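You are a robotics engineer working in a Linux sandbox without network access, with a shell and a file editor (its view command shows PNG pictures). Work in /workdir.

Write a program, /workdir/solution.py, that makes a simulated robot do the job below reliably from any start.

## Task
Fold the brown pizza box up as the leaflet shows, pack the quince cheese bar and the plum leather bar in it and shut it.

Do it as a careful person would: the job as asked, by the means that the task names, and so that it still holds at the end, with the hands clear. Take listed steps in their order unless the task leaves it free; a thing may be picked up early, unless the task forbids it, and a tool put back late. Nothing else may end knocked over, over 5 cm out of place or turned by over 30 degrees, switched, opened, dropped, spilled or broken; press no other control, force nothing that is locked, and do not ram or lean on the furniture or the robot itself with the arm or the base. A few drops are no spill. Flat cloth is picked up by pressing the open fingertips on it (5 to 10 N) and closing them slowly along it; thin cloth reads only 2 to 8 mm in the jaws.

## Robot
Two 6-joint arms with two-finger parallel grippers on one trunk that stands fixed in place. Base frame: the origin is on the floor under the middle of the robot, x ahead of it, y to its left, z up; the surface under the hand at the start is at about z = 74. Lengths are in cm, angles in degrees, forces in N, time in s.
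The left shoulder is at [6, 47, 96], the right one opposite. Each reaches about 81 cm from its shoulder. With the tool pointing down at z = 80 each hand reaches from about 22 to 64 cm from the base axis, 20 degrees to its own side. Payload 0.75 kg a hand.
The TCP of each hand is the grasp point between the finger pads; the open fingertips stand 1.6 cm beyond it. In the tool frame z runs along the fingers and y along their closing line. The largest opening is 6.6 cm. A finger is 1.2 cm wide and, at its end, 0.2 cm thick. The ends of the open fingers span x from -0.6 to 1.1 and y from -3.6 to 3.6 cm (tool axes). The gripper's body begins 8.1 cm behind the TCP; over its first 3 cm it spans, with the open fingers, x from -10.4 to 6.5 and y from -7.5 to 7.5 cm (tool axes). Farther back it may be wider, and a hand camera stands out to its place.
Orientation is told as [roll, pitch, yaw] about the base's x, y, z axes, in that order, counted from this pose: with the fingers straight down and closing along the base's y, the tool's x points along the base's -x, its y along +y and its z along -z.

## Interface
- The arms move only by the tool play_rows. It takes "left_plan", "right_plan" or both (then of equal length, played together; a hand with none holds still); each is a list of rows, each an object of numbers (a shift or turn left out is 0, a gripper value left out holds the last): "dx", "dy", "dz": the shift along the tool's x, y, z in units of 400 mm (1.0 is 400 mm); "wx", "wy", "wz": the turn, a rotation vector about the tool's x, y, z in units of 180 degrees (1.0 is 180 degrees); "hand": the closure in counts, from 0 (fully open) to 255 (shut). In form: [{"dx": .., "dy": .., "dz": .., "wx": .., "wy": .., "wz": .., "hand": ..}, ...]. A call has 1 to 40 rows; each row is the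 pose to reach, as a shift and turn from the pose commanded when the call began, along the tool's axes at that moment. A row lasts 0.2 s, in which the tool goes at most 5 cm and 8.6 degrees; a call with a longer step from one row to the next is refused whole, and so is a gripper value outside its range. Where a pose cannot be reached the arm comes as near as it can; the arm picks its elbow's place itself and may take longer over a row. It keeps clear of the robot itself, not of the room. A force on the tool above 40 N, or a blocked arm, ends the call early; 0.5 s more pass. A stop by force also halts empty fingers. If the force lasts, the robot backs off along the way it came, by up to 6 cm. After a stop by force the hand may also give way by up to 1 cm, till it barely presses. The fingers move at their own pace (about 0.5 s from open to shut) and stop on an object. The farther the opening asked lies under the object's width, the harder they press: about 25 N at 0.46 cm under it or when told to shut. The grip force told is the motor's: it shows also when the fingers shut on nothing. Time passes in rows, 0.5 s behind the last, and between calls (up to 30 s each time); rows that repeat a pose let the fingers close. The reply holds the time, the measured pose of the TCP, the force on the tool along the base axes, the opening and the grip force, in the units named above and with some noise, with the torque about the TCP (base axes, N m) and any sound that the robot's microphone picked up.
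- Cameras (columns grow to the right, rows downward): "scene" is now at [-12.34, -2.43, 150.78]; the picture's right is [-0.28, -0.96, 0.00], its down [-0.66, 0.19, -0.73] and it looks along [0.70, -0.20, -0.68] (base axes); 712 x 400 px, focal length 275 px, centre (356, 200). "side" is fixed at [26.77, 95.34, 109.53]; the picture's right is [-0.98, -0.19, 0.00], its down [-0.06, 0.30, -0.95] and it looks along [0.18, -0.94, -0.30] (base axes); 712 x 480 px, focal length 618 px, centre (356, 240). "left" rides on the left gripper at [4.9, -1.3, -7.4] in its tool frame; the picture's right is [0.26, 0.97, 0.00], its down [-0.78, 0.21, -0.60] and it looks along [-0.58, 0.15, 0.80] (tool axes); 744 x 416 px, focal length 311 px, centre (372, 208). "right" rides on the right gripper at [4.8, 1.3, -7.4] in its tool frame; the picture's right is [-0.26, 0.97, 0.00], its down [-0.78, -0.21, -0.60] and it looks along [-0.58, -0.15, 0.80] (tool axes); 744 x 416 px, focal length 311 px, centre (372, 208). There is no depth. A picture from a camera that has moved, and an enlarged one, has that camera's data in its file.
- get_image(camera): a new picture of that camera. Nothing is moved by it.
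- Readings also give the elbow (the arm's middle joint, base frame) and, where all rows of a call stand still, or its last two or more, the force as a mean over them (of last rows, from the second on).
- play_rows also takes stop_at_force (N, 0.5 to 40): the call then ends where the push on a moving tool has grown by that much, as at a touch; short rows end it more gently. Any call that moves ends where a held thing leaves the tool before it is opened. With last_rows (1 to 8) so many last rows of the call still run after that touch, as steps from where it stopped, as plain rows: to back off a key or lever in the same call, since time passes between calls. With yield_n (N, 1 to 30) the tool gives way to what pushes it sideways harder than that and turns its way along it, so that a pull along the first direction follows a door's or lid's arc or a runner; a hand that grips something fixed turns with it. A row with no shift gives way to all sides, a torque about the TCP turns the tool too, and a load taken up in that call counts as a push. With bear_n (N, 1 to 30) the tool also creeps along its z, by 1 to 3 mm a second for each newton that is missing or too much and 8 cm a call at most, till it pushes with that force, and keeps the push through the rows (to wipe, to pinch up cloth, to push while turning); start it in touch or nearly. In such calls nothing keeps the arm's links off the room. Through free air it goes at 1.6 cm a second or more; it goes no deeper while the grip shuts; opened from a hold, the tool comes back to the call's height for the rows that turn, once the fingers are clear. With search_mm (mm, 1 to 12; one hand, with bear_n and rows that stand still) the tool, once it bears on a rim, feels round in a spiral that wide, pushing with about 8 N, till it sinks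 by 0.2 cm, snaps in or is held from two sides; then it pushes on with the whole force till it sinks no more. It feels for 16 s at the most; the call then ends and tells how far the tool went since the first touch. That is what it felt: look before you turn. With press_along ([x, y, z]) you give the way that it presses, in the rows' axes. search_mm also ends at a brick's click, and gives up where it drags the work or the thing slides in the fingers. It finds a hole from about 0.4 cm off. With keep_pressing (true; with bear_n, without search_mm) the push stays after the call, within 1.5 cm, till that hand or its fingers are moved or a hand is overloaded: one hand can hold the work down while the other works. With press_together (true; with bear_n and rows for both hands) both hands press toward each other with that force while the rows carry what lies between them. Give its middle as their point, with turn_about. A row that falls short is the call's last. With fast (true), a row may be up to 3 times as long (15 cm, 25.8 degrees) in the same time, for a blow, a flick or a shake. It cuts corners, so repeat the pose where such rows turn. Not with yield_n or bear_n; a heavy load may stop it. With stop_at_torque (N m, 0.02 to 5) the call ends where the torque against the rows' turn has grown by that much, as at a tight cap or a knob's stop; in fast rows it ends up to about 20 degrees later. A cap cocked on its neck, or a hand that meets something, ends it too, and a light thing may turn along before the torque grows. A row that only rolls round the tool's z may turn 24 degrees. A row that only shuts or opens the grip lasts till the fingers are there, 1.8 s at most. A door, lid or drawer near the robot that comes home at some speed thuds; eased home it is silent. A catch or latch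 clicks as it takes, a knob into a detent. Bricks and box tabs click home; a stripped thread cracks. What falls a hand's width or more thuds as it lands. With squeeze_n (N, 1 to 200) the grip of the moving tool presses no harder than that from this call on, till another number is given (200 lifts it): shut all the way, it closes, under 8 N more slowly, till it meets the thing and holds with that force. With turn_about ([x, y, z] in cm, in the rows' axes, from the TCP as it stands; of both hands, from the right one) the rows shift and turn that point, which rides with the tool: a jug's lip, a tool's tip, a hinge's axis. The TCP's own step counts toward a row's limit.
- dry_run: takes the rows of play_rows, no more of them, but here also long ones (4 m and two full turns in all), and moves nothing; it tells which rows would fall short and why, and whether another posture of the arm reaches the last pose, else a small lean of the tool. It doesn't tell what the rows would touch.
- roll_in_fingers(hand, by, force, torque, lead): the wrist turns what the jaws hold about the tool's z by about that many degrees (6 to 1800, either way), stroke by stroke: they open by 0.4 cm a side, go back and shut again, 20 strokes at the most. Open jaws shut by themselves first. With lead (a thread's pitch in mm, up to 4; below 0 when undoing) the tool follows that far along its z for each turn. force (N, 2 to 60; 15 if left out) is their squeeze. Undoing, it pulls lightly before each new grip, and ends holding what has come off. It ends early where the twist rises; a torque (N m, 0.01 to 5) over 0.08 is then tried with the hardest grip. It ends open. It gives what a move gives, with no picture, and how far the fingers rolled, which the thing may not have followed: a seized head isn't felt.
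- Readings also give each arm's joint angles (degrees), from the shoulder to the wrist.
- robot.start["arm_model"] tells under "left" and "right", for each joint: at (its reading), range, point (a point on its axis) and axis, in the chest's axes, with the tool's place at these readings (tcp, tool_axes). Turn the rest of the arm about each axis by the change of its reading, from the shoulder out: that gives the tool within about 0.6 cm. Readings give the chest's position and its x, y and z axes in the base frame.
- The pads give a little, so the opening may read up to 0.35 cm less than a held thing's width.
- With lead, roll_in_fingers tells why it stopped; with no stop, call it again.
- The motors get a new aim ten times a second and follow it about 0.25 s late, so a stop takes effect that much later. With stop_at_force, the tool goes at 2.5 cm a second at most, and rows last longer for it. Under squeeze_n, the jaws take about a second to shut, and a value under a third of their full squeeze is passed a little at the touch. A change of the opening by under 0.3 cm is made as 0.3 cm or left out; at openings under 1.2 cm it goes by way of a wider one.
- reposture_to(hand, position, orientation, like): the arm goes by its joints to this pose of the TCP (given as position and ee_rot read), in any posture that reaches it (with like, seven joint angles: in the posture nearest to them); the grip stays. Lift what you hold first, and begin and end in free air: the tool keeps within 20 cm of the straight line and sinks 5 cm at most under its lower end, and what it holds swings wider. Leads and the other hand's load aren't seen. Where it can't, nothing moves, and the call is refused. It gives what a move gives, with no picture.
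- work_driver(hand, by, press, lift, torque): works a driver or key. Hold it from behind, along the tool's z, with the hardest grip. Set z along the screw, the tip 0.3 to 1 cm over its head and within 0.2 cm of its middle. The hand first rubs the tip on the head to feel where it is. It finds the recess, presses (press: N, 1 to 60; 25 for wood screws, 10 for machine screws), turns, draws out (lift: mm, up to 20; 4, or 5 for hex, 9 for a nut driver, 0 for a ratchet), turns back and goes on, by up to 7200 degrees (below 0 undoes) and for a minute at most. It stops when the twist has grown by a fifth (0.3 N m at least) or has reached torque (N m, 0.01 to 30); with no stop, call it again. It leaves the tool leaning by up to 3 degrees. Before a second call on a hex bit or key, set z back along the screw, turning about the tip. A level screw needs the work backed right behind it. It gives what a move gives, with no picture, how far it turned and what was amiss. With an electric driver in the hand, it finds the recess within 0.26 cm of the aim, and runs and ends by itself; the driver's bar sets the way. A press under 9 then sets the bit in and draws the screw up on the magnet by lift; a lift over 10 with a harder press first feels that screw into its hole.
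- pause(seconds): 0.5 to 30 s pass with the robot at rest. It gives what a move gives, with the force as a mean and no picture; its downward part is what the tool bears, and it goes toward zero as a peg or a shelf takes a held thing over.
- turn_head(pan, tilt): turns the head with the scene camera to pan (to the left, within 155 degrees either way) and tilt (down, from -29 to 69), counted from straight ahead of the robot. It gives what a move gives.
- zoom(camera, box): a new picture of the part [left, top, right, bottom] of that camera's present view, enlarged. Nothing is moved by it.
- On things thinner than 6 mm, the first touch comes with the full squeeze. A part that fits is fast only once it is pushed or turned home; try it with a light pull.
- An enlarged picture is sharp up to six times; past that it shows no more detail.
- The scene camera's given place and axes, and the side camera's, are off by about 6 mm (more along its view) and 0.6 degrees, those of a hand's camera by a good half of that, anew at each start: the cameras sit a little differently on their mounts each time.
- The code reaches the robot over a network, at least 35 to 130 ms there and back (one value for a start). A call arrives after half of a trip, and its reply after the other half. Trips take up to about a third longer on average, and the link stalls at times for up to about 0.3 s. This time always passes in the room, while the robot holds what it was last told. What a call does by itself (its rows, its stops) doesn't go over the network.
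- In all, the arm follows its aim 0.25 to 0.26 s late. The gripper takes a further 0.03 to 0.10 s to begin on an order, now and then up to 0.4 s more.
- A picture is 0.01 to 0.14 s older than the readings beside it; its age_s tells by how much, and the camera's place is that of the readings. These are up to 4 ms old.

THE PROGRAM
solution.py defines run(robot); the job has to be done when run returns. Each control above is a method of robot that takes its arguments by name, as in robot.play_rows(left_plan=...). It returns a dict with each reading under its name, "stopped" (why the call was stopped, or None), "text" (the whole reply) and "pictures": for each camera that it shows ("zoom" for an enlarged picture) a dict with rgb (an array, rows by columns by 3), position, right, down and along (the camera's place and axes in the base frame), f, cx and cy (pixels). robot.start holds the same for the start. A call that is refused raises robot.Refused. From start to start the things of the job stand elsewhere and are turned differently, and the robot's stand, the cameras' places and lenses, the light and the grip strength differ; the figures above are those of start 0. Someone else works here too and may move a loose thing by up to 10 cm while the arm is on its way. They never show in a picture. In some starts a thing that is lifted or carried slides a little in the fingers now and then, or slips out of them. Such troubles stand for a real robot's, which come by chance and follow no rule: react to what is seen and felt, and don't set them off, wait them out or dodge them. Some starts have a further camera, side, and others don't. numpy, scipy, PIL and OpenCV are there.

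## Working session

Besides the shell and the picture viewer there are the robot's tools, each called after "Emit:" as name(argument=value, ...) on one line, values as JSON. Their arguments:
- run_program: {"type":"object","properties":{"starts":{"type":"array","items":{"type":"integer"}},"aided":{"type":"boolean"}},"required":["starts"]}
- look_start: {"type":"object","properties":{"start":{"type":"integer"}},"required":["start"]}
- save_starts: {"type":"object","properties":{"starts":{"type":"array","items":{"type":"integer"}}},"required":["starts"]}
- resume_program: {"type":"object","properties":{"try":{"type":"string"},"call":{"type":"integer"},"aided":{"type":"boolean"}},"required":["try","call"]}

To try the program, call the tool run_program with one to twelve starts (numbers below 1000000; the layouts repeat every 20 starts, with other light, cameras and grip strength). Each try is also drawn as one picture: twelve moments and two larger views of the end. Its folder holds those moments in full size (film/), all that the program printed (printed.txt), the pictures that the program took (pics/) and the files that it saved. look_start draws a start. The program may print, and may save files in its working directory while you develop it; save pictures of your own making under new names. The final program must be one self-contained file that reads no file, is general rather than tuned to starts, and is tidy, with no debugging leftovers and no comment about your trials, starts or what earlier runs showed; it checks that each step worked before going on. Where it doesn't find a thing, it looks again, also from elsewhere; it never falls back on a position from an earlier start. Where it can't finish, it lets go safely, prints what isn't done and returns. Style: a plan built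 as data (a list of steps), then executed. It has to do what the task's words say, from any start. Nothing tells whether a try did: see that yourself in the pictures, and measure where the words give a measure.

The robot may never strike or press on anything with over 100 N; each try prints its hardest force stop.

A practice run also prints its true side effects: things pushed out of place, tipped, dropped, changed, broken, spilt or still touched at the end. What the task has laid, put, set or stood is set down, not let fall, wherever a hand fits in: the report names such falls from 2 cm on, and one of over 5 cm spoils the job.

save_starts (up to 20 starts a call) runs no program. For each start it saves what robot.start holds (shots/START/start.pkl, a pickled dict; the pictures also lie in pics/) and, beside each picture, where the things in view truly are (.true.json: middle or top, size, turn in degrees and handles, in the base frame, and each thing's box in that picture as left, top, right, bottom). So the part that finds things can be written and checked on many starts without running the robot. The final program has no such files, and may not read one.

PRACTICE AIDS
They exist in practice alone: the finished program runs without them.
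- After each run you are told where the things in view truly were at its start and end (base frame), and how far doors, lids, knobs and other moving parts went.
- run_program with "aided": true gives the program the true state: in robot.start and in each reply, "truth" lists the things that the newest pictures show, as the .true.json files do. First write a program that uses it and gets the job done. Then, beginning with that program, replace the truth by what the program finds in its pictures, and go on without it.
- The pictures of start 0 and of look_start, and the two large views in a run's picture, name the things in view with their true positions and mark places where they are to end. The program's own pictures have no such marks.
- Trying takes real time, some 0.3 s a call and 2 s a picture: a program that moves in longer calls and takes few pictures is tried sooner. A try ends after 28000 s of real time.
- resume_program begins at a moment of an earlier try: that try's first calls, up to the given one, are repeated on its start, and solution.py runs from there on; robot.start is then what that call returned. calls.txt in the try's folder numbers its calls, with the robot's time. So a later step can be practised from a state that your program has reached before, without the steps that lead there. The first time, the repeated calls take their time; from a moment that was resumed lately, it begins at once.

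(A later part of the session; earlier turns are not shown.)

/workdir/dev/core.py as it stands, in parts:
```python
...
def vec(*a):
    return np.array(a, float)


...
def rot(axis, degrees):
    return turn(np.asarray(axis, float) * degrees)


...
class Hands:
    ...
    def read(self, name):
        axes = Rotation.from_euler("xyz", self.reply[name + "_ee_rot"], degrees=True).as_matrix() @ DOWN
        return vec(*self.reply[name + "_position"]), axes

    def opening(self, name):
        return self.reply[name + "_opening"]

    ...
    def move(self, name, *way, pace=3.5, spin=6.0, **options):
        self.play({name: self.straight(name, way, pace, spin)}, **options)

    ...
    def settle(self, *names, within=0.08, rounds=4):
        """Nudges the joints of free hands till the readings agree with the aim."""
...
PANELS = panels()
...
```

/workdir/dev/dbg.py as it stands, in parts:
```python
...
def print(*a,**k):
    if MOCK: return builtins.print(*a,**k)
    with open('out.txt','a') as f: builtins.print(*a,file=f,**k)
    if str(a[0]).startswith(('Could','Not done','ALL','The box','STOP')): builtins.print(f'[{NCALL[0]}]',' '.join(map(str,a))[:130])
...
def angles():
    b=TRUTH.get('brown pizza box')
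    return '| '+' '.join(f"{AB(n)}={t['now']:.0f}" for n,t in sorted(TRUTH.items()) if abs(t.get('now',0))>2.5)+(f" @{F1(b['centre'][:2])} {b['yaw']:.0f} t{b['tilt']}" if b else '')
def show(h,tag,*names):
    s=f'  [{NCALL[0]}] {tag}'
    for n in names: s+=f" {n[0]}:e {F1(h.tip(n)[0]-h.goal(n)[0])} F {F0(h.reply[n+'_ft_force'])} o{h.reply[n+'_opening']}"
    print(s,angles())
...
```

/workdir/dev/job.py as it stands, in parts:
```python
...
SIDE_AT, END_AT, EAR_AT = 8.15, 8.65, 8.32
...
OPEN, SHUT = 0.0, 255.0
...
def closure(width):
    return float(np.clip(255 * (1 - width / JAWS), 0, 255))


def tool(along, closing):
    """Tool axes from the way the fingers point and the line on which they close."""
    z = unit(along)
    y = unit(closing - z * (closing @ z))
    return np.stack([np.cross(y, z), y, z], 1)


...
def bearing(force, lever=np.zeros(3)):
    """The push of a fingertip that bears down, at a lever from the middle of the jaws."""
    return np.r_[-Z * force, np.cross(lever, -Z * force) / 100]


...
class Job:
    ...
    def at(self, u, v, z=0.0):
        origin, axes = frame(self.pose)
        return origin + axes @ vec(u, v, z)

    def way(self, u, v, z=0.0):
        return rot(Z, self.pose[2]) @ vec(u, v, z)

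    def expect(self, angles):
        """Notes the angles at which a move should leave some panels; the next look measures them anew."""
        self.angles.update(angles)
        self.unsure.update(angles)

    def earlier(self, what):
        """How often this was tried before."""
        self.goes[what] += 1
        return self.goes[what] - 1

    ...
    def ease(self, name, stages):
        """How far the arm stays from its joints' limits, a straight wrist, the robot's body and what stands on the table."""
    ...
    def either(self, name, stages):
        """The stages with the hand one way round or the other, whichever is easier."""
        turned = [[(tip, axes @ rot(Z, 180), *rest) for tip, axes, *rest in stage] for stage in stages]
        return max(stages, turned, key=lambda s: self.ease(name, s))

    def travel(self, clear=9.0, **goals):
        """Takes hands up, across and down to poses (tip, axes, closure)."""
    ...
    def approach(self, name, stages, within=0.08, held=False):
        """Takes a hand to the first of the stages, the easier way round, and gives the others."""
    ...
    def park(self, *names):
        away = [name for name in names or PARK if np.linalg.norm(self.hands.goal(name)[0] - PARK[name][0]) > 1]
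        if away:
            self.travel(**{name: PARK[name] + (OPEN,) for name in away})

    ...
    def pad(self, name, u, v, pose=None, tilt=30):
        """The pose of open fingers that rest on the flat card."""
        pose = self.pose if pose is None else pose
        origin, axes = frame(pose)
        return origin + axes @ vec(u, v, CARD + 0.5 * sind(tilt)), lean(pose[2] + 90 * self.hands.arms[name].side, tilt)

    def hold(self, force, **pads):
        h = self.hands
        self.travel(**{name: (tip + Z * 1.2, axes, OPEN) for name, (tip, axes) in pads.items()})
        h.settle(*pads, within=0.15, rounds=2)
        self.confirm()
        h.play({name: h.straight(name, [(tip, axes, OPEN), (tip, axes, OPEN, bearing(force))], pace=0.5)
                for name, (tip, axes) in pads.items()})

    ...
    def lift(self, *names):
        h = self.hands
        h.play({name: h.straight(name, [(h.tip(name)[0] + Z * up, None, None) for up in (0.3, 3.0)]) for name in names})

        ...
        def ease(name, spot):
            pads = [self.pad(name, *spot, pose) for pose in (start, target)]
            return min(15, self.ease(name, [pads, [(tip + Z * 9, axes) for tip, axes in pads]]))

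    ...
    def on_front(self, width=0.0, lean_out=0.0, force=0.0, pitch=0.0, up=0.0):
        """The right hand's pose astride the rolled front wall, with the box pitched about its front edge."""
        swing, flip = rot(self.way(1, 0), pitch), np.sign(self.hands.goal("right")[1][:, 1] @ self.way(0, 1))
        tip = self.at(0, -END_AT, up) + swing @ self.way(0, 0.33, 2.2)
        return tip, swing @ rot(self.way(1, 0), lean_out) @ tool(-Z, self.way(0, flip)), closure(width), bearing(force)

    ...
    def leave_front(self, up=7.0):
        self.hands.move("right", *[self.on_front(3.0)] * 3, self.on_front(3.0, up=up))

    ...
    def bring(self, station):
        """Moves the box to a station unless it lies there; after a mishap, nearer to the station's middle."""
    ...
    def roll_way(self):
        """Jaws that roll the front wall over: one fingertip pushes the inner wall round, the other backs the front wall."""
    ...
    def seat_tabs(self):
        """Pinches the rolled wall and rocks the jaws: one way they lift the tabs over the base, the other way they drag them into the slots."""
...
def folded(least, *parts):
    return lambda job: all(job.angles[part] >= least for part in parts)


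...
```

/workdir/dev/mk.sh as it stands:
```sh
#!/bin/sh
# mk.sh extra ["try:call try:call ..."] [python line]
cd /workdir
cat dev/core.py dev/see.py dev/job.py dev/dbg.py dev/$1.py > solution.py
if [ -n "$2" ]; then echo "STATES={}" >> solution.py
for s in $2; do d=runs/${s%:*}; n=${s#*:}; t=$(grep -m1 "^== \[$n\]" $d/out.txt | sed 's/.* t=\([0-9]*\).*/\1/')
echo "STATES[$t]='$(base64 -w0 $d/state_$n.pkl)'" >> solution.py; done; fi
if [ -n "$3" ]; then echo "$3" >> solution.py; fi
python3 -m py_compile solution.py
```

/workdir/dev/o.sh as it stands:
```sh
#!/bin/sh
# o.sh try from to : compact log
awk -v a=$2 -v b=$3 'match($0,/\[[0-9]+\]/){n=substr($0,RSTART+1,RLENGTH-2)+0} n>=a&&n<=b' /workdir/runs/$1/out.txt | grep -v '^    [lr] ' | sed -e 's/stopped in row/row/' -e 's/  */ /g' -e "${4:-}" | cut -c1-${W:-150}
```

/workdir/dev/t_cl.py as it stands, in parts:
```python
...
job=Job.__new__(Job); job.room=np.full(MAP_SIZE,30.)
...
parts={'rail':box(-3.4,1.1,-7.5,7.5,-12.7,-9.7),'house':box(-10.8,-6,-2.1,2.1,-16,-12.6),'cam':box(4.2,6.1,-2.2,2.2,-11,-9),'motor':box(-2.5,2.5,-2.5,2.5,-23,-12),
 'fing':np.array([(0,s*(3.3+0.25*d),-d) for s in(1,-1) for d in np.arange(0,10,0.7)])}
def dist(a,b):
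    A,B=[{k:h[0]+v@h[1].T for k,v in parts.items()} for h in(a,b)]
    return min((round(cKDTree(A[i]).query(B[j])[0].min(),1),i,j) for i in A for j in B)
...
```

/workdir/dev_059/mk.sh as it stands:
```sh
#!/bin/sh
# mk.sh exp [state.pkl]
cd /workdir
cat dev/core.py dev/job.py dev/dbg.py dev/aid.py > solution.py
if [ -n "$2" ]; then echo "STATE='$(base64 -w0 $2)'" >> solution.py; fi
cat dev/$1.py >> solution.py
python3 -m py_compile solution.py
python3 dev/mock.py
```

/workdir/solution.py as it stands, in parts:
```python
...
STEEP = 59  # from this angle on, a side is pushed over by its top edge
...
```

```bash
cd /workdir; F='s/[FN]BE=[-0-9]* //g; s/[FN]FE=[-0-9]* //g; s/r:e //; s/ t0$//; s/the force on the tool passed its limit//; s/(the readings.*//'; W=120 sh dev/o.sh 081_start37 430 520 "$F"; echo; W=120 sh dev/o.sh 081_start27 355 400 "$F" | grep -E "IW|inner"
```

```text
 [433] risen 0.4,0.4,0.7 F -6,-7,13 o2.86 | FaS=84 FW=91 IW=50 NS=86 WT=54 @35.5,0.9 1
 [437] tucked -0.1,0.2,-0.1 F -6,-7,4 o2.66 | FaS=87 FW=89 IW=91 NS=87 WT=64 @35.5,0.9 1
 [438] TEXT row 2 (right hand): the held thing left
 [441] pinched -0.1,0.4,0.2 F -3,-4,6 o0.86 | FaS=88 FW=90 IW=113 NS=88 WT=67 @35.5,1.1 1
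 [442] rock up 0.1,0.4,0.2 F -6,-10,7 o0.83 | FaS=88 FW=90 IW=118 NS=88 WT=62 @35.7,1.1 1 t3
 [443] rock -3 0.1,0.5,0.2 F -6,-8,15 o0.83 | FaS=88 FW=90 IW=117 NS=88 WT=62 @35.7,1.1 1
 [444] rock -9 0.1,0.4,0.2 F -5,-10,17 o0.94 | FaS=88 FW=90 IW=116 NS=88 WT=63 @35.7,1.2 1
 [445] rock up 0.1,0.4,0.1 F -4,-8,6 o0.83 | FaS=88 FW=90 IW=118 NS=88 WT=61 @35.7,1.1 1 t3
 [446] rock -3 0.1,0.4,0.1 F -3,-6,19 o0.83 | FaS=88 FW=90 IW=118 NS=88 WT=62 @35.7,1.1 1
 [447] rock -9 0.2,0.4,0.1 F -6,-11,20 o0.94 | FaS=88 FW=90 IW=117 NS=88 WT=63 @35.7,1.1 1
 [448] rock up 0.0,0.3,0.0 F -7,-10,3 o0.83 | FaS=88 FW=90 IW=118 NS=88 WT=62 @35.6,1.0 0 t3
 [449] rock -3 0.1,0.3,0.0 F -6,-8,24 o0.84 | FaS=88 FW=90 IW=118 NS=88 WT=62 @35.6,1.0 0
 [450] rock -9 0.1,0.3,-0.0 F -7,-12,26 o0.92 | FaS=88 FW=90 IW=117 NS=88 WT=63 @35.6,1.0 0
 [451] pinched -0.1,0.3,-0.0 F 6,8,0 o0.86 | FaS=88 FW=90 IW=120 NS=88 WT=59 @35.5,1.0 1
 [452] rock up -0.1,0.3,-0.0 F -8,-11,4 o0.83 | FaS=88 FW=90 IW=120 NS=88 WT=60 @35.5,1.0 1 t3
 [453] rock -3 -0.1,0.3,-0.0 F -6,-9,15 o0.84 | FaS=88 FW=90 IW=119 NS=88 WT=61 @35.5,1.0 1
 [454] rock -9 -0.0,0.3,-0.1 F -8,-13,17 o0.96 | FaS=88 FW=90 IW=118 NS=88 WT=61 @35.5,1.0 1
 [455] rock up 0.0,0.2,-0.1 F -8,-10,3 o0.83 | FaS=88 FW=90 IW=119 NS=88 WT=61 @35.6,0.9 0 t3
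 [456] rock -3 0.0,0.2,-0.2 F -3,-6,16 o0.84 | FaS=88 FW=90 IW=118 NS=88 WT=61 @35.6,0.9 1
 [457] rock -9 0.1,0.1,-0.2 F -9,-15,18 o0.98 | FaS=88 FW=90 IW=118 NS=88 WT=62 @35.6,0.9 1
 [458] rock up -0.2,0.3,-0.2 F -8,-10,1 o0.84 | FaS=88 FW=90 IW=118 NS=88 WT=61 @35.4,0.9 1 t3
 [459] rock -3 -0.2,0.3,-0.3 F -6,-11,26 o0.85 | FaS=88 FW=90 IW=118 NS=88 WT=62 @35.4,0.9 1
 [460] rock -9 -0.2,0.2,-0.3 F -8,-15,24 o0.96 | FaS=88 FW=90 IW=117 NS=88 WT=62 @35.4,0.9 1
 [461] pinched -0.0,0.3,-0.0 F 3,5,1 o0.85 | FaS=88 FW=90 IW=120 NS=88 WT=59 @35.5,1.0 1
 [462] rock up -0.1,0.2,-0.0 F -4,-5,3 o0.83 | FaS=88 FW=90 IW=120 NS=88 WT=60 @35.4,0.9 1 t3
 [463] rock -3 -0.1,0.2,-0.1 F -6,-10,16 o0.85 | FaS=88 FW=90 IW=119 NS=88 WT=61 @35.5,0.9 1
 [464] rock -9 -0.0,0.3,-0.1 F -7,-14,15 o0.98 | FaS=88 FW=90 IW=118 NS=88 WT=61 @35.5,1.0 1
 [465] rock up -0.0,0.3,-0.2 F -7,-8,2 o0.83 | FaS=88 FW=90 IW=119 NS=88 WT=61 @35.6,0.9 0 t3
 [466] rock -3 -0.0,0.2,-0.2 F -5,-8,18 o0.85 | FaS=88 FW=90 IW=118 NS=88 WT=61 @35.6,0.9 0
 [467] rock -9 -0.0,0.2,-0.2 F -6,-12,18 o0.96 | FaS=88 FW=90 IW=118 NS=88 WT=62 @35.6,0.9 0
 [468] rock up -0.2,0.2,-0.2 F -8,-11,3 o0.83 | FaS=88 FW=90 IW=119 NS=88 WT=61 @35.5,0.9 0 t3
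 [469] rock -3 -0.1,0.1,-0.3 F -5,-7,22 o0.85 | FaS=88 FW=90 IW=118 NS=88 WT=61 @35.5,0.8 0
 [470] rock -9 -0.1,0.1,-0.4 F -8,-14,23 o0.97 | FaS=88 FW=90 IW=118 NS=88 WT=62 @35.5,0.8 0
 [473] look 36.1,0.2,1.6 err -0.0,0.1,0.1 mis 0.000 FW=51 WT=45(36) IW=62(72) FaS=84(88) FFE=93(88) NFE=93(89)
== [473] roll the front wall over the ears and lock its tabs t=884 | FaS=88 FW=52 IW=72 NS=88 WT=36 @35.8,-0.3 1
 [484] risen -0.4,0.0,-0.1 F -6,-5,5 o2.63 | FaS=86 FW=86 IW=94 NS=87 WT=35 @35.7,-0.1 1
 [488] tucked -0.3,0.1,-0.1 F -6,-9,3 o2.75 | FaS=88 FW=89 IW=103 NS=88 WT=52 @35.7,-0.1 2
 [489] pinched -0.2,0.3,0.2 F -0,0,5 o0.85 | FaS=88 FW=90 IW=120 NS=88 WT=60 @35.7,0.1 2
 [490] rock up -0.1,0.2,0.2 F -6,-9,4 o0.82 | FaS=88 FW=90 IW=120 NS=88 WT=60 @35.9,0.1 1 t3
 [491] rock -3 -0.1,0.2,0.2 F -6,-8,16 o0.83 | FaS=88 FW=90 IW=119 NS=88 WT=61 @35.9,0.0 1
 [492] rock -9 0.0,0.2,0.2 F -7,-12,15 o0.94 | FaS=88 FW=90 IW=118 NS=88 WT=62 @36.0,0.1 1
 [493] rock up -0.2,0.1,0.2 F -7,-11,4 o0.82 | FaS=88 FW=90 IW=119 NS=88 WT=60 @35.8,0.0 1 t3
 [494] rock -3 -0.2,0.2,0.1 F -5,-8,21 o0.83 | FaS=88 FW=90 IW=119 NS=88 WT=61 @35.8,0.0 1
 [495] rock -9 -0.2,0.1,0.1 F -8,-14,20 o0.95 | FaS=88 FW=90 IW=118 NS=88 WT=62 @35.8,0.0 1
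 [496] rock up -0.1,-0.0,0.0 F -7,-11,3 o0.82 | FaS=88 FW=90 IW=119 NS=88 WT=61 @35.8,-0.2 1 t3
 [497] rock -3 -0.1,0.0,0.0 F -3,-5,24 o0.83 | FaS=88 FW=90 IW=118 NS=88 WT=61 @35.8,-0.2 1
 [498] rock -9 -0.1,-0.0,-0.0 F -9,-17,26 o0.95 | FaS=88 FW=90 IW=117 NS=88 WT=62 @35.8,-0.2 1
 [499] pinched -0.1,0.2,0.2 F 6,8,0 o0.84 | FaS=88 FW=90 IW=121 NS=88 WT=59 @35.8,0.0 1
 [500] rock up -0.2,0.0,0.1 F -7,-9,3 o0.82 | FaS=88 FW=90 IW=120 NS=88 WT=60 @35.8,-0.1 1 t3
 [501] rock -3 -0.1,0.1,0.1 F -8,-10,16 o0.84 | FaS=88 FW=90 IW=119 NS=88 WT=60 @35.8,-0.1 1
 [502] rock -9 -0.1,0.1,0.0 F -6,-13,15 o0.96 | FaS=88 FW=90 IW=118 NS=88 WT=61 @35.8,0.0 1
 [503] rock up -0.3,0.2,0.1 F -8,-11,3 o0.82 | FaS=88 FW=90 IW=119 NS=88 WT=60 @35.7,0.0 1 t3
 [504] rock -3 -0.3,0.1,-0.0 F -6,-8,17 o0.84 | FaS=88 FW=90 IW=119 NS=88 WT=61 @35.7,-0.1 1
 [505] rock -9 -0.3,0.1,-0.1 F -9,-13,19 o0.96 | FaS=88 FW=90 IW=118 NS=88 WT=62 @35.7,-0.1 1
 [506] rock up -0.3,0.1,0.0 F -7,-9,2 o0.82 | FaS=88 FW=90 IW=119 NS=88 WT=61 @35.7,0.0 1 t3
 [507] rock -3 -0.2,-0.0,-0.1 F -7,-10,24 o0.84 | FaS=88 FW=90 IW=118 NS=88 WT=61 @35.8,-0.2 1
 [508] rock -9 -0.2,-0.1,-0.2 F -10,-18,26 o0.97 | FaS=88 FW=90 IW=118 NS=88 WT=62 @35.8,-0.2 1
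 [509] pinched -0.2,0.1,0.1 F 6,9,0 o0.85 | FaS=88 FW=90 IW=121 NS=88 WT=59 @35.7,0.0 1
 [510] rock up -0.2,0.2,0.1 F -7,-10,3 o0.82 | FaS=88 FW=90 IW=120 NS=88 WT=60 @35.7,0.0 1 t3
 [511] rock -3 -0.2,0.2,0.1 F -5,-7,14 o0.84 | FaS=88 FW=90 IW=119 NS=88 WT=61 @35.7,0.0 1
 [512] rock -9 -0.2,0.2,0.0 F -8,-12,14 o0.96 | FaS=88 FW=90 IW=118 NS=88 WT=62 @35.7,0.1 1
 [513] rock up -0.3,0.2,0.0 F -7,-10,3 o0.82 | FaS=88 FW=90 IW=119 NS=88 WT=60 @35.6,0.0 1 t3
 [514] rock -3 -0.3,0.1,-0.0 F -4,-7,17 o0.84 | FaS=88 FW=90 IW=119 NS=88 WT=61 @35.7,-0.1 1
 [515] rock -9 -0.3,0.1,-0.1 F -8,-13,18 o0.98 | FaS=88 FW=90 IW=118 NS=88 WT=62 @35.7,0.0 1
 [516] rock up -0.3,0.2,0.1 F -8,-10,2 o0.82 | FaS=88 FW=90 IW=119 NS=88 WT=61 @35.7,0.0 1 t3
 [517] rock -3 -0.3,-0.0,-0.1 F -7,-11,24 o0.84 | FaS=88 FW=90 IW=118 NS=88 WT=61 @35.7,-0.2 1
 [518] rock -9 -0.3,0.0,-0.2 F -9,-17,25 o0.97 | FaS=88 FW=90 IW=118 NS=88 WT=62 @35.7,-0.1 1

== [360] lift the end of the inner wall t=666 | FaS=84 NS=85 @35.8,0.9 1
 [369] fold 0.1,-0.0,-0.0 F 2,-0,16 o5.25 | FaS=84 IW=10 NS=85 @35.8,0.9 1
 [373] look 35.5,0.7,0.4 err -0.0,-0.0,0.2 mis 0.001 IW=9
== [373] lift the end of the inner wall t=691 | FaS=84 IW=10 NS=85 @35.8,1.1 1
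 [381] bite 0.0,-0.3,0.0 F -6,-7,16 o5.57 | FaS=84 IW=10 NS=85 @35.8,0.8 1
 [382] fold 0.1,-0.2,0.1 F -8,-17,20 o5.37 | FaS=84 IW=51 NS=85 WT=6 @35.8,0.8 1
 [386] look 35.6,1.0,0.4 err 0.0,0.0,0.2 mis 0.001 IW=19(22)
== [387] turn the front ears in t=715 | FaS=84 IW=22 NS=85 @35.9,1.3 1
 [398] twisted 0.0,0.1,0.1 F -2,-4,2 o0.2 | FaS=84 IW=22 NS=89 @35.9,1.3 1
```

```bash
cd /workdir; for s in 22 30 38 34 25 33 27 32 37 20 36; do echo -n "$s: "; awk '/== .*turn the back/{exit} /== .*fold the (far|near) side/{f=1} f&&/ look /' runs/081_start$s/out.txt | grep -oE "(FaS|NS)=[0-9]+(\([0-9]+\))?" | tr '\n' ' ' | sed 's/FaS=/f/g; s/NS=/n/g'; awk '/== .*turn the back/{print; exit}' runs/081_start$s/out.txt | grep -oE "(FaS|NS)=[0-9]+" | tr '\n' ' '; awk '/== .*turn the front/{exit} /== .*lift the end/{f=1} f' runs/081_start$s/out.txt | grep -E " look | fold " | grep -oE "IW=[0-9]+(\([0-9]+\))?" | tr '\n' ' '; echo; done
```

```text
22: f25 f45(36) f53(50) f64 f86 n18 n22 n29 n43 n59 n83 FaS=84 NS=84 IW=39 IW=15 
30: f24 f44(36) f56(53) f61 f87 n19 n34 n51 n71 n87 FaS=85 NS=87 IW=12 IW=12 
38: f24 f44(35) f56(54) f60(58) f87 n20 n30 n45 n67 n86 FaS=85 NS=88 IW=37 IW=13 
34: f24 f46(36) f45(36) f56(53) f59 f87 n17 n33 n49 n70(78) n85 FaS=85 NS=87 IW=38 IW=14 
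25: f25 f27 f45(30) f43 f44(41) f58 f58 f59 f59 f86 n18 n32 n47 n69 n87 FaS=84 NS=88 IW=38 IW=14 
33: f14 f29 f46(35) f47(45) f57 f59 f60 f86 n17 n32 n50 n72 n85 FaS=84 NS=85 IW=38 IW=15 
27: f6 f28 f43(37) f48(45) f61 f86 n18 n32 n46 n68 n84 FaS=83 NS=85 IW=10 IW=9 IW=51 IW=19(22) 
32: f25 f44(34) f58 f58 f58 f59 f84 n18 n24 n34 n49 n69(74) n84 FaS=82 NS=86 IW=10 IW=11 
37: f24 f27 f45(40) f55(52) f60 f83 n17 n33 n49 n67(73) n85 FaS=82 NS=86 IW=37 IW=15 
20: f26 f44(36) f55 f61 f84 n17 n24 n38 n54 n66 n66 n84 FaS=82 NS=85 IW=38 IW=15 
36: f25 f45(39) f57 f59 f84 n22 n36 n53 n69 n84 FaS=82 NS=85 IW=38 IW=14 
```

```bash
cd /workdir
grep -n "ridge" runs/048_start0/solution.py | head; awk '/def press_ridge|def seat|def lock_tabs/,/^$/' runs/048_start0/solution.py | head -50; tail -32 runs/048_start0/solution.py | cut -c1-220; tail -14 runs/048_start0/printed.txt | cut -c1-200
```

```text
    if job.peeks: zoom_at(job.hands,job.scene,job.at(*(P or job.peeks)),half)
Job.peek=peek; Job.peeks=None
def start_job(robot):
    job=Job(robot); job.hands,m=restore(robot)
    job.scene=job.hands.picture('scene')
    job.pose=m['pose']; job.gauge=m.get('gauge') or (m['tp'] if m.get('tp') is not None else true_pose() if TRUTH else m['pose'],m['pose']); job.m=m
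    if not MOCK: job.look()
    return job
def save(job,name):
    checkpoint(job.hands,name,**dict(job.m,pose=job.pose,gauge=job.gauge,angles=job.angles))
def bar(job,name):
    if MOCK: return {'q':vec(37.3,-24,26),'p':vec(63.2,-18.3,-9)}[name[0]]
    t=TRUTH[name]; return to_mine(job,(*t['centre'][:2],t['yaw']+90))
STATE='gASVoA0AAAAAAAB9lCiMBGFybXOUfZQojARsZWZ0lH2UKIwEbmFtZZSMBGxlZnSUjARzaWRllEe/8AAAAAAAAIwIc2hvdWxkZXKUjBZudW1weS5fY29yZS5tdWx0aWFycmF5lIwMX3JlY29uc3RydWN0lJOUjAVudW1weZSMB25kYXJyYXmUk5RLAIWUQwFilIeUUpQoSwFLA4WUaAyMB
def run(robot):
    job=start_job(robot); h=job.hands; job.peeks=(0,-8,4); name='right'
    tip,axes=h.goal(name); axes=rot(job.way(0,1),9)@axes
    def at(w,f=0): return job.at(0,-END_AT+0.33,1.7),axes,closure(w),bearing(f)
    h.move(name,at(3),at(2),at(1.4),at(0.95),at(0.95),at(0.95),pace=1); show(h,'closed',name); job.look()
    L=tool(rot(job.way(0,1),-22)@-Z,job.way(1,0))
    def p(v,z,f=0,up=0): return job.at(-6.3,-END_AT+v,z)-L[:,2]*up,L,SHUT,bearing(f)
    way,=job.either('left',[[p(0.55,6.6,0,1.2),p(0.55,6.5),p(0.55,6.3,6),p(0.55,6.2,12),p(0.55,6.2,18),p(0.55,6.1,24)]])
    print(way[0][1].round(2))
    job.travel(left=(way[0][0]+job.way(0,20,2),)+way[0][1:]); h.move('left',way[0]); h.settle('left'); show(h,'above','left'); job.peek()
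    for w in way[1:]:
        h.move('left',w,w,pace=0.5); show(h,f'press z{h.tip("left")[0][2]-74:.2f}','left','right')
    job.peek()
    h.move(name,*[at(0.9)[:2]+(SHUT,)]*3); show(h,'shut',name)
    h.move(name,*[at(0.9)[:2]+(closure(3),)]*3); show(h,'open',name)
    job.lift('left'); show(h,'lifted')
    job.peek()
    save(job,'front')
 [ 0.    0.37 -0.93]]
[318] above l:e 0.08,-0.05,0.21 F 2,-2,-4 o0.0 | FW=90 IW=120 LBE=77 LFE=90 LS=88 RBE=77 RFE=90 RS=88 WT=57 @38.7,0.6,74.4 2 t1
[320] press z6.54 l:e -0.01,-0.18,0.04 F -7,19,4 o0.0 r:e 0.21,0.25,0.35 F -2,-3,-2 o1.04 | FW=90 IW=120 LBE=77 LFE=90 LS=88 RBE=77 RFE=90 RS=88 WT=58 @38.8,0.5,74.5 2 t1
[321] press z6.32 l:e -0.08,-0.28,0.02 F 1,-6,15 o0.0 r:e 0.25,0.23,0.35 F -2,-4,-3 o1.0 | FW=90 IW=119 LBE=77 LFE=90 LS=88 RBE=77 RFE=90 RS=88 WT=60 @38.9,0.5,74.5 3 t3
  [322] TEXT stopped in row 3 (right hand): the held thing left the tool; the comma
[323] press z6.19 l:e 0.01,-0.21,-0.01 F 5,-7,11 o0.0 r:e 0.23,0.24,0.35 F 1,1,1 o0.97 | FW=90 IW=110 LBE=77 LFE=90 LS=88 RBE=77 RFE=90 RS=88 WT=70 @38.8,0.5,74.4 3 t2
[324] press z6.13 l:e -0.06,-0.13,-0.07 F -0,12,18 o0.0 r:e 0.20,0.27,0.35 F 0,1,2 o0.97 | FW=90 IW=104 LBE=77 LFE=90 LS=89 RBE=77 RFE=90 RS=89 WT=76 @38.8,0.6,74.4 3 t2
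  [325] TEXT None heard: click, click
[325] press z6.07 l:e -0.11,-0.10,-0.03 F 8,-4,26 o0.0 r:e 0.17,0.29,0.35 F -0,1,0 o0.96 | FW=90 IW=100 LBE=77 LFE=90 LS=89 RBE=77 RFE=90 RS=89 WT=81 @38.8,0.6,74.5 3 t2
[327] shut r:e -0.24,0.21,0.29 F -15,-15,-0 o0.85 | FW=90 IW=98 LBE=77 LFE=90 LS=89 RBE=77 RFE=90 RS=89 WT=82 @38.7,0.6,74.4 3 t2
[328] open r:e 0.17,0.08,0.42 F -7,-7,1 o3.04 | FW=90 IW=96 LBE=77 LFE=90 LS=89 RBE=77 RFE=90 RS=89 WT=84 @38.7,0.6,74.4 3 t2
  [329] TEXT None left hand out of reach, approached as far as the arm can: row 7 (row 7: the arm would meet the other arm; short by 1.6 cm and 0.0 degrees)
[329] lifted | FW=90 IW=95 LBE=77 LFE=90 LS=89 RBE=77 RFE=90 RS=89 WT=85 @38.1,0.3,74.2 1 t0
== checkpoint front at call 330 t=599.2
```

```bash
cd /workdir; for f in runs/077_start* runs/081_start{22,30,38,34,25,33}; do awk '/ rock -/{n++} /click/{print n+0, $0; exit}' $f/out.txt | cut -c1-50 | sed 's/\[.*heard//' | tr '\n' ';'; done; echo; python3 - <<'E'
import sys; sys.path.insert(0,'/workdir/dev'); from ed import E
j=E('job')
j.rep('STEEP = 59','STEEP = 55')
j.rep('149.25 + 0.75 * sign + min(self.earlier(part), 2)','150.5 + 1.5 * sign + min(self.earlier(part), 2)')
j.rep('{"far side": 83, "near side": 81}','{"far side": 85.5, "near side": 82}')
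j.rep('''        self.expect({"inner wall": 14})
        first = (-2.3, -3.3, -1.5)[self.earlier("inner wall") % 3]
''','''        first, goal = (-2.3, -3.3, -1.5)[self.earlier("inner wall") % 3], 60 - 1.4 * max(0, self.angles["inner wall"])
        self.expect({"inner wall": 14})
''')
j.rep('INNER, 0, 60, 0.25, 45, 8, first)','INNER, 0, goal, 0.25, 45, 8, first)')
j.rep('folded(9, "inner wall")','folded(8, "inner wall")')
j.cut('    def seat_tabs(self):','    # ------------------------------------------------------------ the back wall','''    def rock_wall(self, home):
        """Pinches the rolled wall and rocks the jaws: one way they lift the tabs over the base, the other way they drag them into the slots."""
        h = self.hands
        h.move("right", *[self.on_front(width, -4, up=-0.7) for width in (2.4, 1.8, 1.2, 0, 0, 0)], pace=0.5)
        show(h, "pinched", "right")
        for force in (10, 14, 20):
            h.move("right", *[self.on_front(0, lean_out, up=-0.7) for lean_out in (8, 8, 3)], spin=2)
            for lean_out in (-3, -9):
                if not home():
                    h.move("right", *[self.on_front(0, lean_out, force * (h.opening("right") < 1.15), up=-0.7)] * 2, spin=2)
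                    show(h, f"rock {lean_out}", "right")
            if home():
                break
        h.move("right", self.on_front(0, 0, 4 * home(), up=-0.7), spin=2)

    def press_ridge(self, home):
        """While the right hand keeps the rolled wall shut, the left fingertips press on its top."""
        h, (middle, upright, *_) = self.hands, self.on_front(up=-0.5)
        slanted = tool(rot(self.way(0, 1), -22) @ -Z, self.way(1, 0))

        def beside(width):
            return middle + self.way(2.5, 0), rot(self.way(0, 1), 9) @ upright, closure(width)

        def pose(force, back=0.0, aside=0.0):
            return self.at(-4.3, 0.55 - END_AT + aside, 6.5 - force / 60) - slanted[:, 2] * back, slanted, SHUT, bearing(force)

        h.move("right", *[self.on_front(1.8, up=-0.5)] * 3, beside(1.8), *[beside(0.95)] * 4, pace=1)
        show(h, "beside", "right")
        away, above, press = self.either("left", [[pose(0, 3, 14)], [pose(0, 3), pose(0, 1.3)], [pose(force) for force in range(0, 31, 6)]])
        self.travel(left=away[0])
        h.move("left", *above, pace=2)
        h.settle("left")
        for step in press:
            if not home():
                h.move("left", step, step, pace=0.5)
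                show(h, "ridge", "left", "right")
        h.move("left", press[0], *above[::-1], *away, pace=2)
        self.park("left")
        h.move("right", *[beside(1.8)] * 3, self.on_front(1.8, up=-0.7), pace=1)
        show(h, "pressed", "right")

    def fold_front(self):
        h, clicks = self.hands, self.hands.clicks

        def home():
            return h.clicks - clicks >= 2

        self.bring("walls")
        self.hold(15, left=self.pad("left", 0, 2))
        rise, tuck = self.approach("right", self.roll_way(), 0.15)
        self.expect({"front wall": 50, "wall top": 40, "inner wall": 30})
        h.move("right", *rise, pace=1.2, spin=3, squeeze_n=200)
        show(h, "risen", "right")
        self.lift("left")
        self.park("left")
        h.move("right", *tuck, pace=1.2, spin=3)
        show(h, "tucked", "right")
        for seat in (self.rock_wall, self.press_ridge, self.rock_wall):
            if not self.locked:
                seat(home)
                self.locked = home()
        if self.locked:
            self.expect({"front wall": 90, "wall top": 80, "inner wall": 101})
        self.leave_front()

''')
E
cat > /tmp/c.py <<'E'
import sys; sys.argv=['x']; __name__='m'
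exec(open('/workdir/dev/t_cl.py').read())
job.angles=dict.fromkeys(PANELS,0.)
for pose in (vec(35,1,0),vec(32,-3,-4.5),vec(32,5,4.5),vec(32,-3,4.5),vec(32,5,-4.5),vec(38,-3,-4.5),vec(38,5,4.5),vec(38,5,-4.5),vec(38,-3,4.5)):
    job.pose=pose
    st=job.either('right',job.roll_way()); flip=np.sign(st[-1][-1][1][:,1]@job.way(0,1))
    up=tool(-Z,job.way(0,flip)); R=(job.at(2.5,.33-END_AT,1.7),rot(job.way(0,1),9)@up)
    sl=tool(rot(job.way(0,1),-22)@-Z,job.way(1,0))
    P=lambda back=0,aside=0:(job.at(-4.3,.55-END_AT+aside,6.1)-sl[:,2]*back,sl)
    W=[[P(3,14),P(3,7),P(3),P(0)]]; L=job.either('left',W)[0]
    parts['fing']=parts['fing']*(1,0.3,1) if parts['fing'][0,1]>3 else parts['fing']
    print(pose,'flip',flip,'eR',round(job.ease('right',[[R]])),'eL',round(job.ease('left',[L])),'Lx.v',round(L[0][1][:,0]@job.way(0,1)),min(dist(p,R) for p in L))
E
python3 /tmp/c.py
```

```text
1   : click, click;0   : click, click;0   : click, click;2   : click, click;0   : click, click;0   : click, click;3   : click, click;1   : click, click;0   : click, click;1   : click, click;1   : click, click;0   : click, click;0   : click, click;1   : click, click;0   : click, click;1   : click, click;
[35.  1.  0.] flip 1.0 eR 21 eL 15 Lx.v 1 (np.float64(2.8), 'fing', 'cam')
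[32.  -3.  -4.5] flip 1.0 eR 31 eL -61 Lx.v -1 (np.float64(2.8), 'fing', 'cam')
[32.   5.   4.5] flip 1.0 eR 17 eL -59 Lx.v 1 (np.float64(2.8), 'fing', 'cam')
[32.  -3.   4.5] flip 1.0 eR 28 eL -99 Lx.v 1 (np.float64(2.8), 'fing', 'cam')
[32.   5.  -4.5] flip 1.0 eR 20 eL -61 Lx.v -1 (np.float64(2.8), 'fing', 'cam')
[38.  -3.  -4.5] flip 1.0 eR 24 eL -57 Lx.v -1 (np.float64(2.8), 'fing', 'cam')
[38.   5.   4.5] flip 1.0 eR 6 eL 19 Lx.v 1 (np.float64(2.8), 'fing', 'cam')
[38.   5.  -4.5] flip 1.0 eR 11 eL 24 Lx.v 1 (np.float64(2.8), 'fing', 'cam')
[38.  -3.   4.5] flip 1.0 eR 21 eL -99 Lx.v 1 (np.float64(2.8), 'fing', 'cam')
```

```bash
cd /workdir; cat > /tmp/c.py <<'E'
import sys; sys.argv=['x']; __name__='m'
exec(open('/workdir/dev/t_cl.py').read())
parts['fing']=parts['fing']*(1,0.3,1)
for lu,lv,u in((22,0,-4.3),(22,10,-4.3),(15,10,-4.3),(15,15,-4.3),(10,15,-4.3),(10,20,-4.3),(5,20,-4.3),(15,15,-5.3)):
  out=[];cl=[]
  for pose in (vec(35,1,0),vec(33.2,-2,-3.5),vec(33.2,4,3.5),vec(33.2,-2,3.5),vec(33.2,4,-3.5),vec(36.8,-2,-3.5),vec(36.8,4,3.5),vec(36.8,-2,3.5)):
    job.pose=pose
    up=tool(-Z,job.way(0,1)); R=(job.at(2.5,.33-END_AT,1.7),rot(job.way(0,1),9)@up)
    sl=tool(rot(job.way(1,0),-lv)@rot(job.way(0,1),-lu)@-Z,job.way(1,0))
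    P=lambda back=0,aside=0:(job.at(u,.55-END_AT+aside,6.1)-sl[:,2]*back,sl)
    W=[[P(3,14),P(3,7),P(3),P(0)]]; L=job.either('left',W)[0]
    out.append(f"{job.ease('left',[L]):.0f}({L[0][1][:,0]@job.way(0,1):.0f})"); cl.append(min(dist(p,R) for p in L))
  print(lu,lv,u,*out,min(cl))
E
python3 /tmp/c.py
```

```text
22 0 -4.3 15(1) 10(1) 14(1) -60(1) 11(1) 6(-1) 18(1) -99(1) (np.float64(2.8), 'fing', 'cam')
22 10 -4.3 23(1) 14(1) 12(1) 12(1) 14(1) 17(1) 25(1) 12(1) (np.float64(2.8), 'fing', 'cam')
15 10 -4.3 22(1) 18(1) 27(1) 14(1) 27(1) 15(1) 25(1) 10(1) (np.float64(2.0), 'rail', 'motor')
15 15 -4.3 25(1) 22(1) 27(1) 19(1) 27(1) 19(1) 28(1) 16(1) (np.float64(2.0), 'rail', 'motor')
10 15 -4.3 24(1) 21(1) 30(1) 18(1) 32(1) 19(-1) 27(1) 14(1) (np.float64(1.1), 'rail', 'motor')
10 20 -4.3 27(1) 24(1) 26(1) 22(1) 26(1) 22(-1) 27(1) 18(1) (np.float64(1.0), 'rail', 'motor')
5 20 -4.3 26(1) 24(-1) 30(1) 21(1) 32(1) 20(-1) 28(1) 19(-1) (np.float64(0.1), 'rail', 'motor')
15 15 -5.3 26(1) 17(1) 17(1) 17(1) 17(1) 20(1) 28(1) 16(1) (np.float64(3.0), 'rail', 'motor')
```

```bash
cd /workdir; export OMP_NUM_THREADS=1 OPENBLAS_NUM_THREADS=1; python3 - <<'E'
import sys; sys.path.insert(0,'/workdir/dev'); from ed import E
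j=E('job')
j.rep('slanted = tool(rot(self.way(0, 1), -22) @ -Z, self.way(1, 0))','slanted = tool(self.way(0.33, -0.21, -1), self.way(1, 0))')
j.rep('self.at(-4.3, 0.55 - END_AT + aside','self.at(-5, 0.55 - END_AT + aside')
j.rep('''        self.bring("walls")
        self.hold(15, left''','''        self.bring("ears")
        self.hold(15, left''')
E
sh dev/mk.sh plain; sed -n 20,75p dev/mock.py | grep -n -i "click\|text" ; timeout 500 python3 dev/mock.py 17 2>&1 | tail -5 | cut -c1-200; sh dev/mk.sh plain "081_start37:420 081_start27:434 081_start36:401" "STOP=('fold the back',)"
```

```text
    wrap('carry',carried); wrap('seat_tabs',lambda job:setattr(job,'locked',True))
                           ~~~~^^^^^^^^^^^^^^^^^^^^^^^^^^^^^^^^^^^^^^^^^^^^^^^^^^^
  File "/workdir/dev/mock.py", line 79, in wrap
    f=getattr(Job,name)
AttributeError: type object 'Job' has no attribute 'seat_tabs'
```

```bash
cd /workdir; export OMP_NUM_THREADS=1 OPENBLAS_NUM_THREADS=1; sed -i "s/wrap('seat_tabs',lambda job:setattr(job,'locked',True))/wrap('press_ridge',lambda job,*a:setattr(job.hands,'clicks',job.hands.clicks+2))/" dev/mock.py; sed -n 76,96p dev/mock.py | cut -c1-180; sh dev/mk.sh plain;  timeout 500 python3 dev/mock.py 17 2>&1 | tail -5 | cut -c1-200; sh dev/mk.sh plain "081_start37:420 081_start27:434 081_start36:401" "STOP=('fold the back',)"
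```

```text
G['PLAN'][0]=G['PLAN'][0]._replace(act=find_box); G['PLAN'][1]=G['PLAN'][1]._replace(act=calibrate)
G['search_bar0']=G['search_bar']; G['search_bar']=lambda v,n,m,r,c:(m,1) if r<20 else G['search_bar0'](v,n,m,r,c)
def wrap(name,after):
    f=getattr(Job,name)
    def g(job,*a): f(job,*a); after(job,*a)
    setattr(Job,name,g)
def carried(job,n,t,c): job.bars[n]=t; print('INFO',n[0],t.round(0))
wrap('carry',carried); wrap('press_ridge',lambda job,*a:setattr(job.hands,'clicks',job.hands.clicks+2))
def jit(job,t): job.pose=t+JIT*[l for p,l in G['STATIONS'].values() if (p==t).all() or 1 and np.allclose(p,t)][0]*rng.choice([-.98,.98],3)
wrap('drag',jit); wrap('shift',jit)
Job.look=lambda job:job.unsure.clear()
for S in map(int,sys.argv[1:] or [0]):
    buf=io.StringIO(); JOB.clear()
    try:
        with contextlib.redirect_stdout(buf): m=Mock(); G['_run'](m)
    except BaseException as e:
        import traceback; print('\n'.join([l[:200] for l in traceback.format_exc().split('\n') if '~~' not in l and '^^' not in l][-8:]))
    L=buf.getvalue().split('\n'); seen=set(); M=[]
    for l in L:
        if l.startswith(('MOCK','Could','Not done')) and l[:36] not in seen: seen.add(l[:36]); M.append('   '+l[:130])
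    print(S,'plays',m.n,*[l[5:] for l in L if l.startswith('INFO')][:-2],'ok' if 'packed and shut' in L[-2] else 'FAILED'); print(*M[:8],sep='\n',end='\n' if M else '')
17 plays 527 p [ 56. -18.  90.] q [ 50. -33.   0.] ok
   MOCK: roll the front wall ov hands 1.5 apart in play 351
   MOCK: roll the front wall ov hands 0.3 apart in play 352
```

```bash
cd /workdir; grep -n "apart in" -B8 dev/mock.py | cut -c1-220
```

```text
32-                    if d>5 or w>8.6: print('MOCK: row too long',n,d,w,p)
33-                    pp,RR=p,R; s.cmd[n]=(p,R); s.put(n)
34-                    if 'hand' in r: s.r[n+'_opening']=round(6.6*(1-r['hand']/255),2)
35-                    b=p+np.array([(a,b,-9.6) for a,b in((-10.4,0),(6.5,0),(0,7.5),(0,-7.5))])@R.T
36-                    if b[:,2].min()<74.5 or (b[:,0]+.4*np.maximum(0,b[:,2]-83)).min()<17.8: print('MOCK:',STEP[0],'body low/near',n,p.round(1),b.min(0).round(1))
37-                    if o+'_plan' not in k and np.linalg.norm(p-s.cmd[o][0])<30: worst=min(worst,tree.query(hull(p,R,s.r[n+'_opening']))[0].min())
38-                    if JOB and JOB[0].room is not None and G['on_map'](JOB[0].room,b-0.2*(b[:,2:]-74)*G['X']).min()<-0.5: print('MOCK:',STEP[0],'leaflet',n,p.round(1))
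39-                    if abs(s.r[n+'_joint angles'][5])<8: print('MOCK:',STEP[0],'wrist straight',n,p.round(1))
40:        if worst<1.5: print(f'MOCK: {STEP[0]} hands {worst:.1f} apart in play {s.n}')
```

```bash
cd /workdir; grep -n "def hull" -A8 dev/mock.py | cut -c1-260; cat > /tmp/c.py <<'E'
import sys; sys.argv=['x']; __name__='m'
exec(open('/workdir/dev/t_cl.py').read())
parts['fing']=parts['fing']*(1,0.3,1)
job.pose=vec(35,1,0)
up=tool(-Z,job.way(0,1)); R=(job.at(2.5,.33-END_AT,1.7),rot(job.way(0,1),9)@up)
sl=tool(job.way(.33,-.21,-1),job.way(1,0))
P=lambda back=0,aside=0:(job.at(-5,.55-END_AT+aside,6.1)-sl[:,2]*back,sl)
L=job.either('left',[[P(3,14),P(3,7),P(3),P(0)]])[0]
print([dist(p,R) for p in L],job.ease('left',[L]))
E
python3 /tmp/c.py
```

```text
10:def hull(p,R,w):
11-    f=np.array([(x*(0.5+0.27*d),s*(w/2+k*d),-d) for s in(1,-1) for x in(1,-1) for k in(0.09,0.42) for d in np.arange(0,9,0.7)])+G['TIP']
12-    return p+np.r_[HULL,f]@R.T
13-class Mock:
14-    class Refused(Exception): pass
15-    def __init__(s):
16-        s.start=pickle.load(open(f'/workdir/shots/{S}/start.pkl','rb')); s.r=dict(s.start,text='',stopped=None); s.arms={n:G['Arm'](n) for n in('left','right')}; s.cmd={}
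17-        for n in s.arms: s.cmd[n]=(np.array(s.r[n+'_position']),Ro.from_euler('xyz',s.r[n+'_ee_rot'],degrees=True).as_matrix()@G['DOWN'])
18-    def put(s,n):
[(np.float64(10.4), 'rail', 'rail'), (np.float64(6.4), 'rail', 'motor'), (np.float64(3.4), 'fing', 'cam'), (np.float64(3.1), 'fing', 'cam')] 23.924367006906976
```

Emit:
resume_program(try="081_start37", call=420, aided=true)

```text
start 37: the program ran to its end; ended at 863 s after 48 calls; force stops 0; side effects: none; picture: runs/082_start37/film.png
truly, at the start (base frame, cm): brown pizza box middle [30.2, 8.2, 74.1], turned 9.0 degrees; quince cheese bar middle [28.9, -15.8, 74.8], turned -88.0 degrees; brown pizza box inside top [30.2, 8.4, 74.3], turned 9.0 degrees; plum leather bar middle [44.4, -15.1, 74.8], turned 90.0 degrees; brown pizza box back wall middle [28.3, 19.6, 74.1], turned to -0.0 degrees (shut 90.0, open 0.0); brown pizza box right side middle [41.1, 10.0, 74.1], turned to -0.0 degrees (shut 90.0, open 0.0); brown pizza box right back ear middle [39.3, 21.1, 74.1], turned to 0.0 degrees (shut 90.0, open 0.0); brown pizza box left side middle [19.3, 6.4, 74.1], turned to -0.0 degrees (shut 90.0, open 0.0); brown pizza box front wall middle [32.0, -3.2, 74.1], turned to -0.0 degrees (shut 90.0, open 0.0); brown pizza box left back ear middle [17.5, 17.6, 74.1], turned to 0.0 degrees (shut 90.0, open 0.0); brown pizza box right front ear middle [42.9, -1.1, 74.1], turned to -0.0 degrees (shut 90.0, open 0.0); brown pizza box inner wall middle [33.1, -9.6, 74.1], turned to -0.0 degrees (shut 90.0, open 0.0); brown pizza box lid middle [26.6, 30.5, 74.1], turned to 0.0 degrees (shut 90.0, open 0.0); brown pizza box wall top middle [32.6, -6.4, 74.1], turned to -0.0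 degrees (shut 90.0, open 0.0); brown pizza box right lid wing middle [36.3, 32.5, 74.1], turned to 0.0 degrees (shut 90.0, open 0.0); brown pizza box left front ear middle [21.1, -4.7, 74.1], turned to -0.0 degrees (shut 90.0, open 0.0)
truly, at the end (base frame, cm): brown pizza box middle [37.7, 0.8, 74.2], turned 2.0 degrees; quince cheese bar middle [49.3, -33.5, 74.8], turned -90.0 degrees; brown pizza box inside top [37.7, 1.0, 74.3], turned 2.0 degrees; plum leather bar middle [55.3, -17.4, 74.8], turned -2.0 degrees; brown pizza box lid flap middle [36.6, 34.0, 74.2], turned to 0.1 degrees (shut 90.0, open 0.0); brown pizza box left lid wing middle [27.0, 23.4, 74.2], turned to 0.1 degrees (shut 90.0, open 0.0); brown pizza box lid middle [37.0, 23.4, 74.1], turned to 0.0 degrees (shut 90.0, open 0.0); brown pizza box right lid wing middle [46.9, 24.1, 74.2], turned to 0.1 degrees (shut 90.0, open 0.0); brown pizza box back wall middle [37.3, 12.4, 74.1], turned to -0.0 degrees (shut 90.0, open 0.0); brown pizza box left back ear middle [32.2, 8.9, 77.1], turned to 91.6 degrees (shut 90.0, open 0.0); pizza box leaflet middle [63.3, 35.4, 87.3], turned -74.0 degrees; brown pizza box wall top middle [38.0, -7.5, 80.0], turned to 78.9 degrees (shut 90.0, open 0.0); brown pizza box left front ear middle [32.7, -7.7, 77.1], turned to 89.6 degrees (shut 90.0, open 0.0); brown pizza box right back ear middle [42.7, 9.2, 77.1], turned to 92.0 degrees (shut 90.0, open 0.0); brown pizza box front wall middle [38.0, -7.9, 77.1], turned to 89.6 degrees (shut 90.0, open 0.0); brown pizza box inner wall middle [37.9, -7.2, 77.2], turned to 100.2 degrees (shut 90.0, open 0.0)
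truly, parts that move: brown pizza box back wall turns from 90 (shut) to 0 (open) degrees: -0 at the start, -2.4 to 0.8 on the way, -0 at the end; brown pizza box right side turns from 90 (shut) to 0 (open) degrees: -0 at the start, -0 to 148 on the way, 88.8 at the end; brown pizza box right back ear turns from 90 (shut) to 0 (open) degrees: 0 at the start, -24.5 to 172 on the way, 92 at the end; brown pizza box left side turns from 90 (shut) to 0 (open) degrees: -0 at the start, -0 to 150.4 on the way, 88.8 at the end; brown pizza box front wall turns from 90 (shut) to 0 (open) degrees: -0 at the start, -3.6 to 91.2 on the way, 89.6 at the end; brown pizza box left back ear turns from 90 (shut) to 0 (open) degrees: 0 at the start, -31.4 to 172 on the way, 91.6 at the end; brown pizza box right front ear turns from 90 (shut) to 0 (open) degrees: -0 at the start, -24.4 to 172 on the way, 89.6 at the end; brown pizza box inner wall turns from 90 (shut) to 0 (open) degrees: -0 at the start, -0 to 119.8 on the way, 100.2 at the end
[468] STOP
```

```bash
cd /workdir; d=$(ls runs | tail -1); F='s/[FN]BE=[-0-9]* //g; s/[FN]FE=[-0-9]* //g; s/ t0$//; s/the force on the tool passed its limit//; s/(the readings.*//'; W=150 sh dev/o.sh $d 430 520 "$F" | head -50
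```

```text
 [434] risen r:e 0.1,0.2,0.8 F -8,-12,19 o2.77 | FaS=84 FW=91 IW=52 NS=86 WT=51 @35.6,0.9 1
 [438] tucked r:e -0.1,0.0,-0.1 F -7,-10,6 o2.75 | FaS=87 FW=89 IW=99 NS=87 WT=56 @35.5,0.7 1
 [439] pinched r:e -0.2,0.4,0.3 F -4,-8,8 o0.84 | FaS=88 FW=90 IW=118 NS=88 WT=62 @35.4,1.1 1
 [441] rock -3 r:e -0.2,0.2,-0.0 F -6,-9,17 o0.83 | FaS=88 FW=90 IW=118 NS=88 WT=62 @35.5,0.9 1
 [442] rock -9 r:e -0.1,0.2,-0.0 F -8,-13,16 o0.96 | FaS=88 FW=90 IW=117 NS=88 WT=63 @35.5,0.9 1
 [444] rock -3 r:e -0.2,0.2,-0.1 F -4,-6,19 o0.82 | FaS=88 FW=90 IW=119 NS=88 WT=61 @35.5,0.9 0
 [445] rock -9 r:e -0.1,0.1,-0.1 F -8,-14,20 o0.96 | FaS=88 FW=90 IW=118 NS=88 WT=62 @35.5,0.9 0
 [447] rock -3 r:e -0.3,0.1,-0.2 F -6,-10,26 o0.83 | FaS=88 FW=90 IW=118 NS=88 WT=61 @35.3,0.8 1
 [448] rock -9 r:e -0.3,0.0,-0.2 F -7,-12,28 o0.96 | FaS=88 FW=90 IW=118 NS=88 WT=62 @35.3,0.8 1
 [450] beside r:e -0.3,0.1,-0.2 F -10,-11,4 o1.03 | FaS=88 FW=90 IW=120 NS=88 WT=58 @37.7,0.7 2 t1
 [457] ridge l:e -0.1,-0.0,0.1 F -6,16,4 o0.0 r:e -0.3,0.0,-0.2 F -4,-4,1 o1.01 | FaS=88 FW=90 IW=119 NS=88 WT=59 @37.7,0.7 2 t1
 [458] ridge l:e -0.2,-0.0,-0.1 F 2,-6,10 o0.0 r:e -0.3,0.0,-0.2 F -4,-4,2 o0.98 | FaS=88 FW=90 IW=117 NS=88 WT=62 @37.8,0.7 2 t1
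 [459] TEXT row 3 (right hand): the held thing left
 [461] ridge l:e -0.1,0.1,-0.1 F -0,3,17 o0.0 r:e -0.3,0.1,-0.3 F 1,1,2 o0.98 | FaS=88 FW=90 IW=110 NS=88 WT=70 @37.8,0.8 2 t1
 [462] TEXT None heard: click, click
 [462] ridge l:e -0.1,0.2,-0.1 F 3,-2,24 o0.0 r:e -0.3,0.1,-0.3 F 2,2,2 o0.95 | FaS=89 FW=90 IW=100 NS=89 WT=80 @37.8,0.8 2 t1
 [465] pressed r:e -0.5,0.3,-0.1 F 9,13,-7 o1.78 | FaS=89 FW=90 IW=100 NS=89 WT=79 @37.7,0.8 2
 [468] look 37.9,1.3,2.3 err -0.1,0.1,0.2 mis 0.000 FW=90 WT=71(79) IW=109(100) FFE=93(90) NFE=93(90)
== [468] fold the back wall up t=863 | FaS=89 FW=90 IW=100 NS=89 WT=79 @37.7,0.8 2
STOP
```

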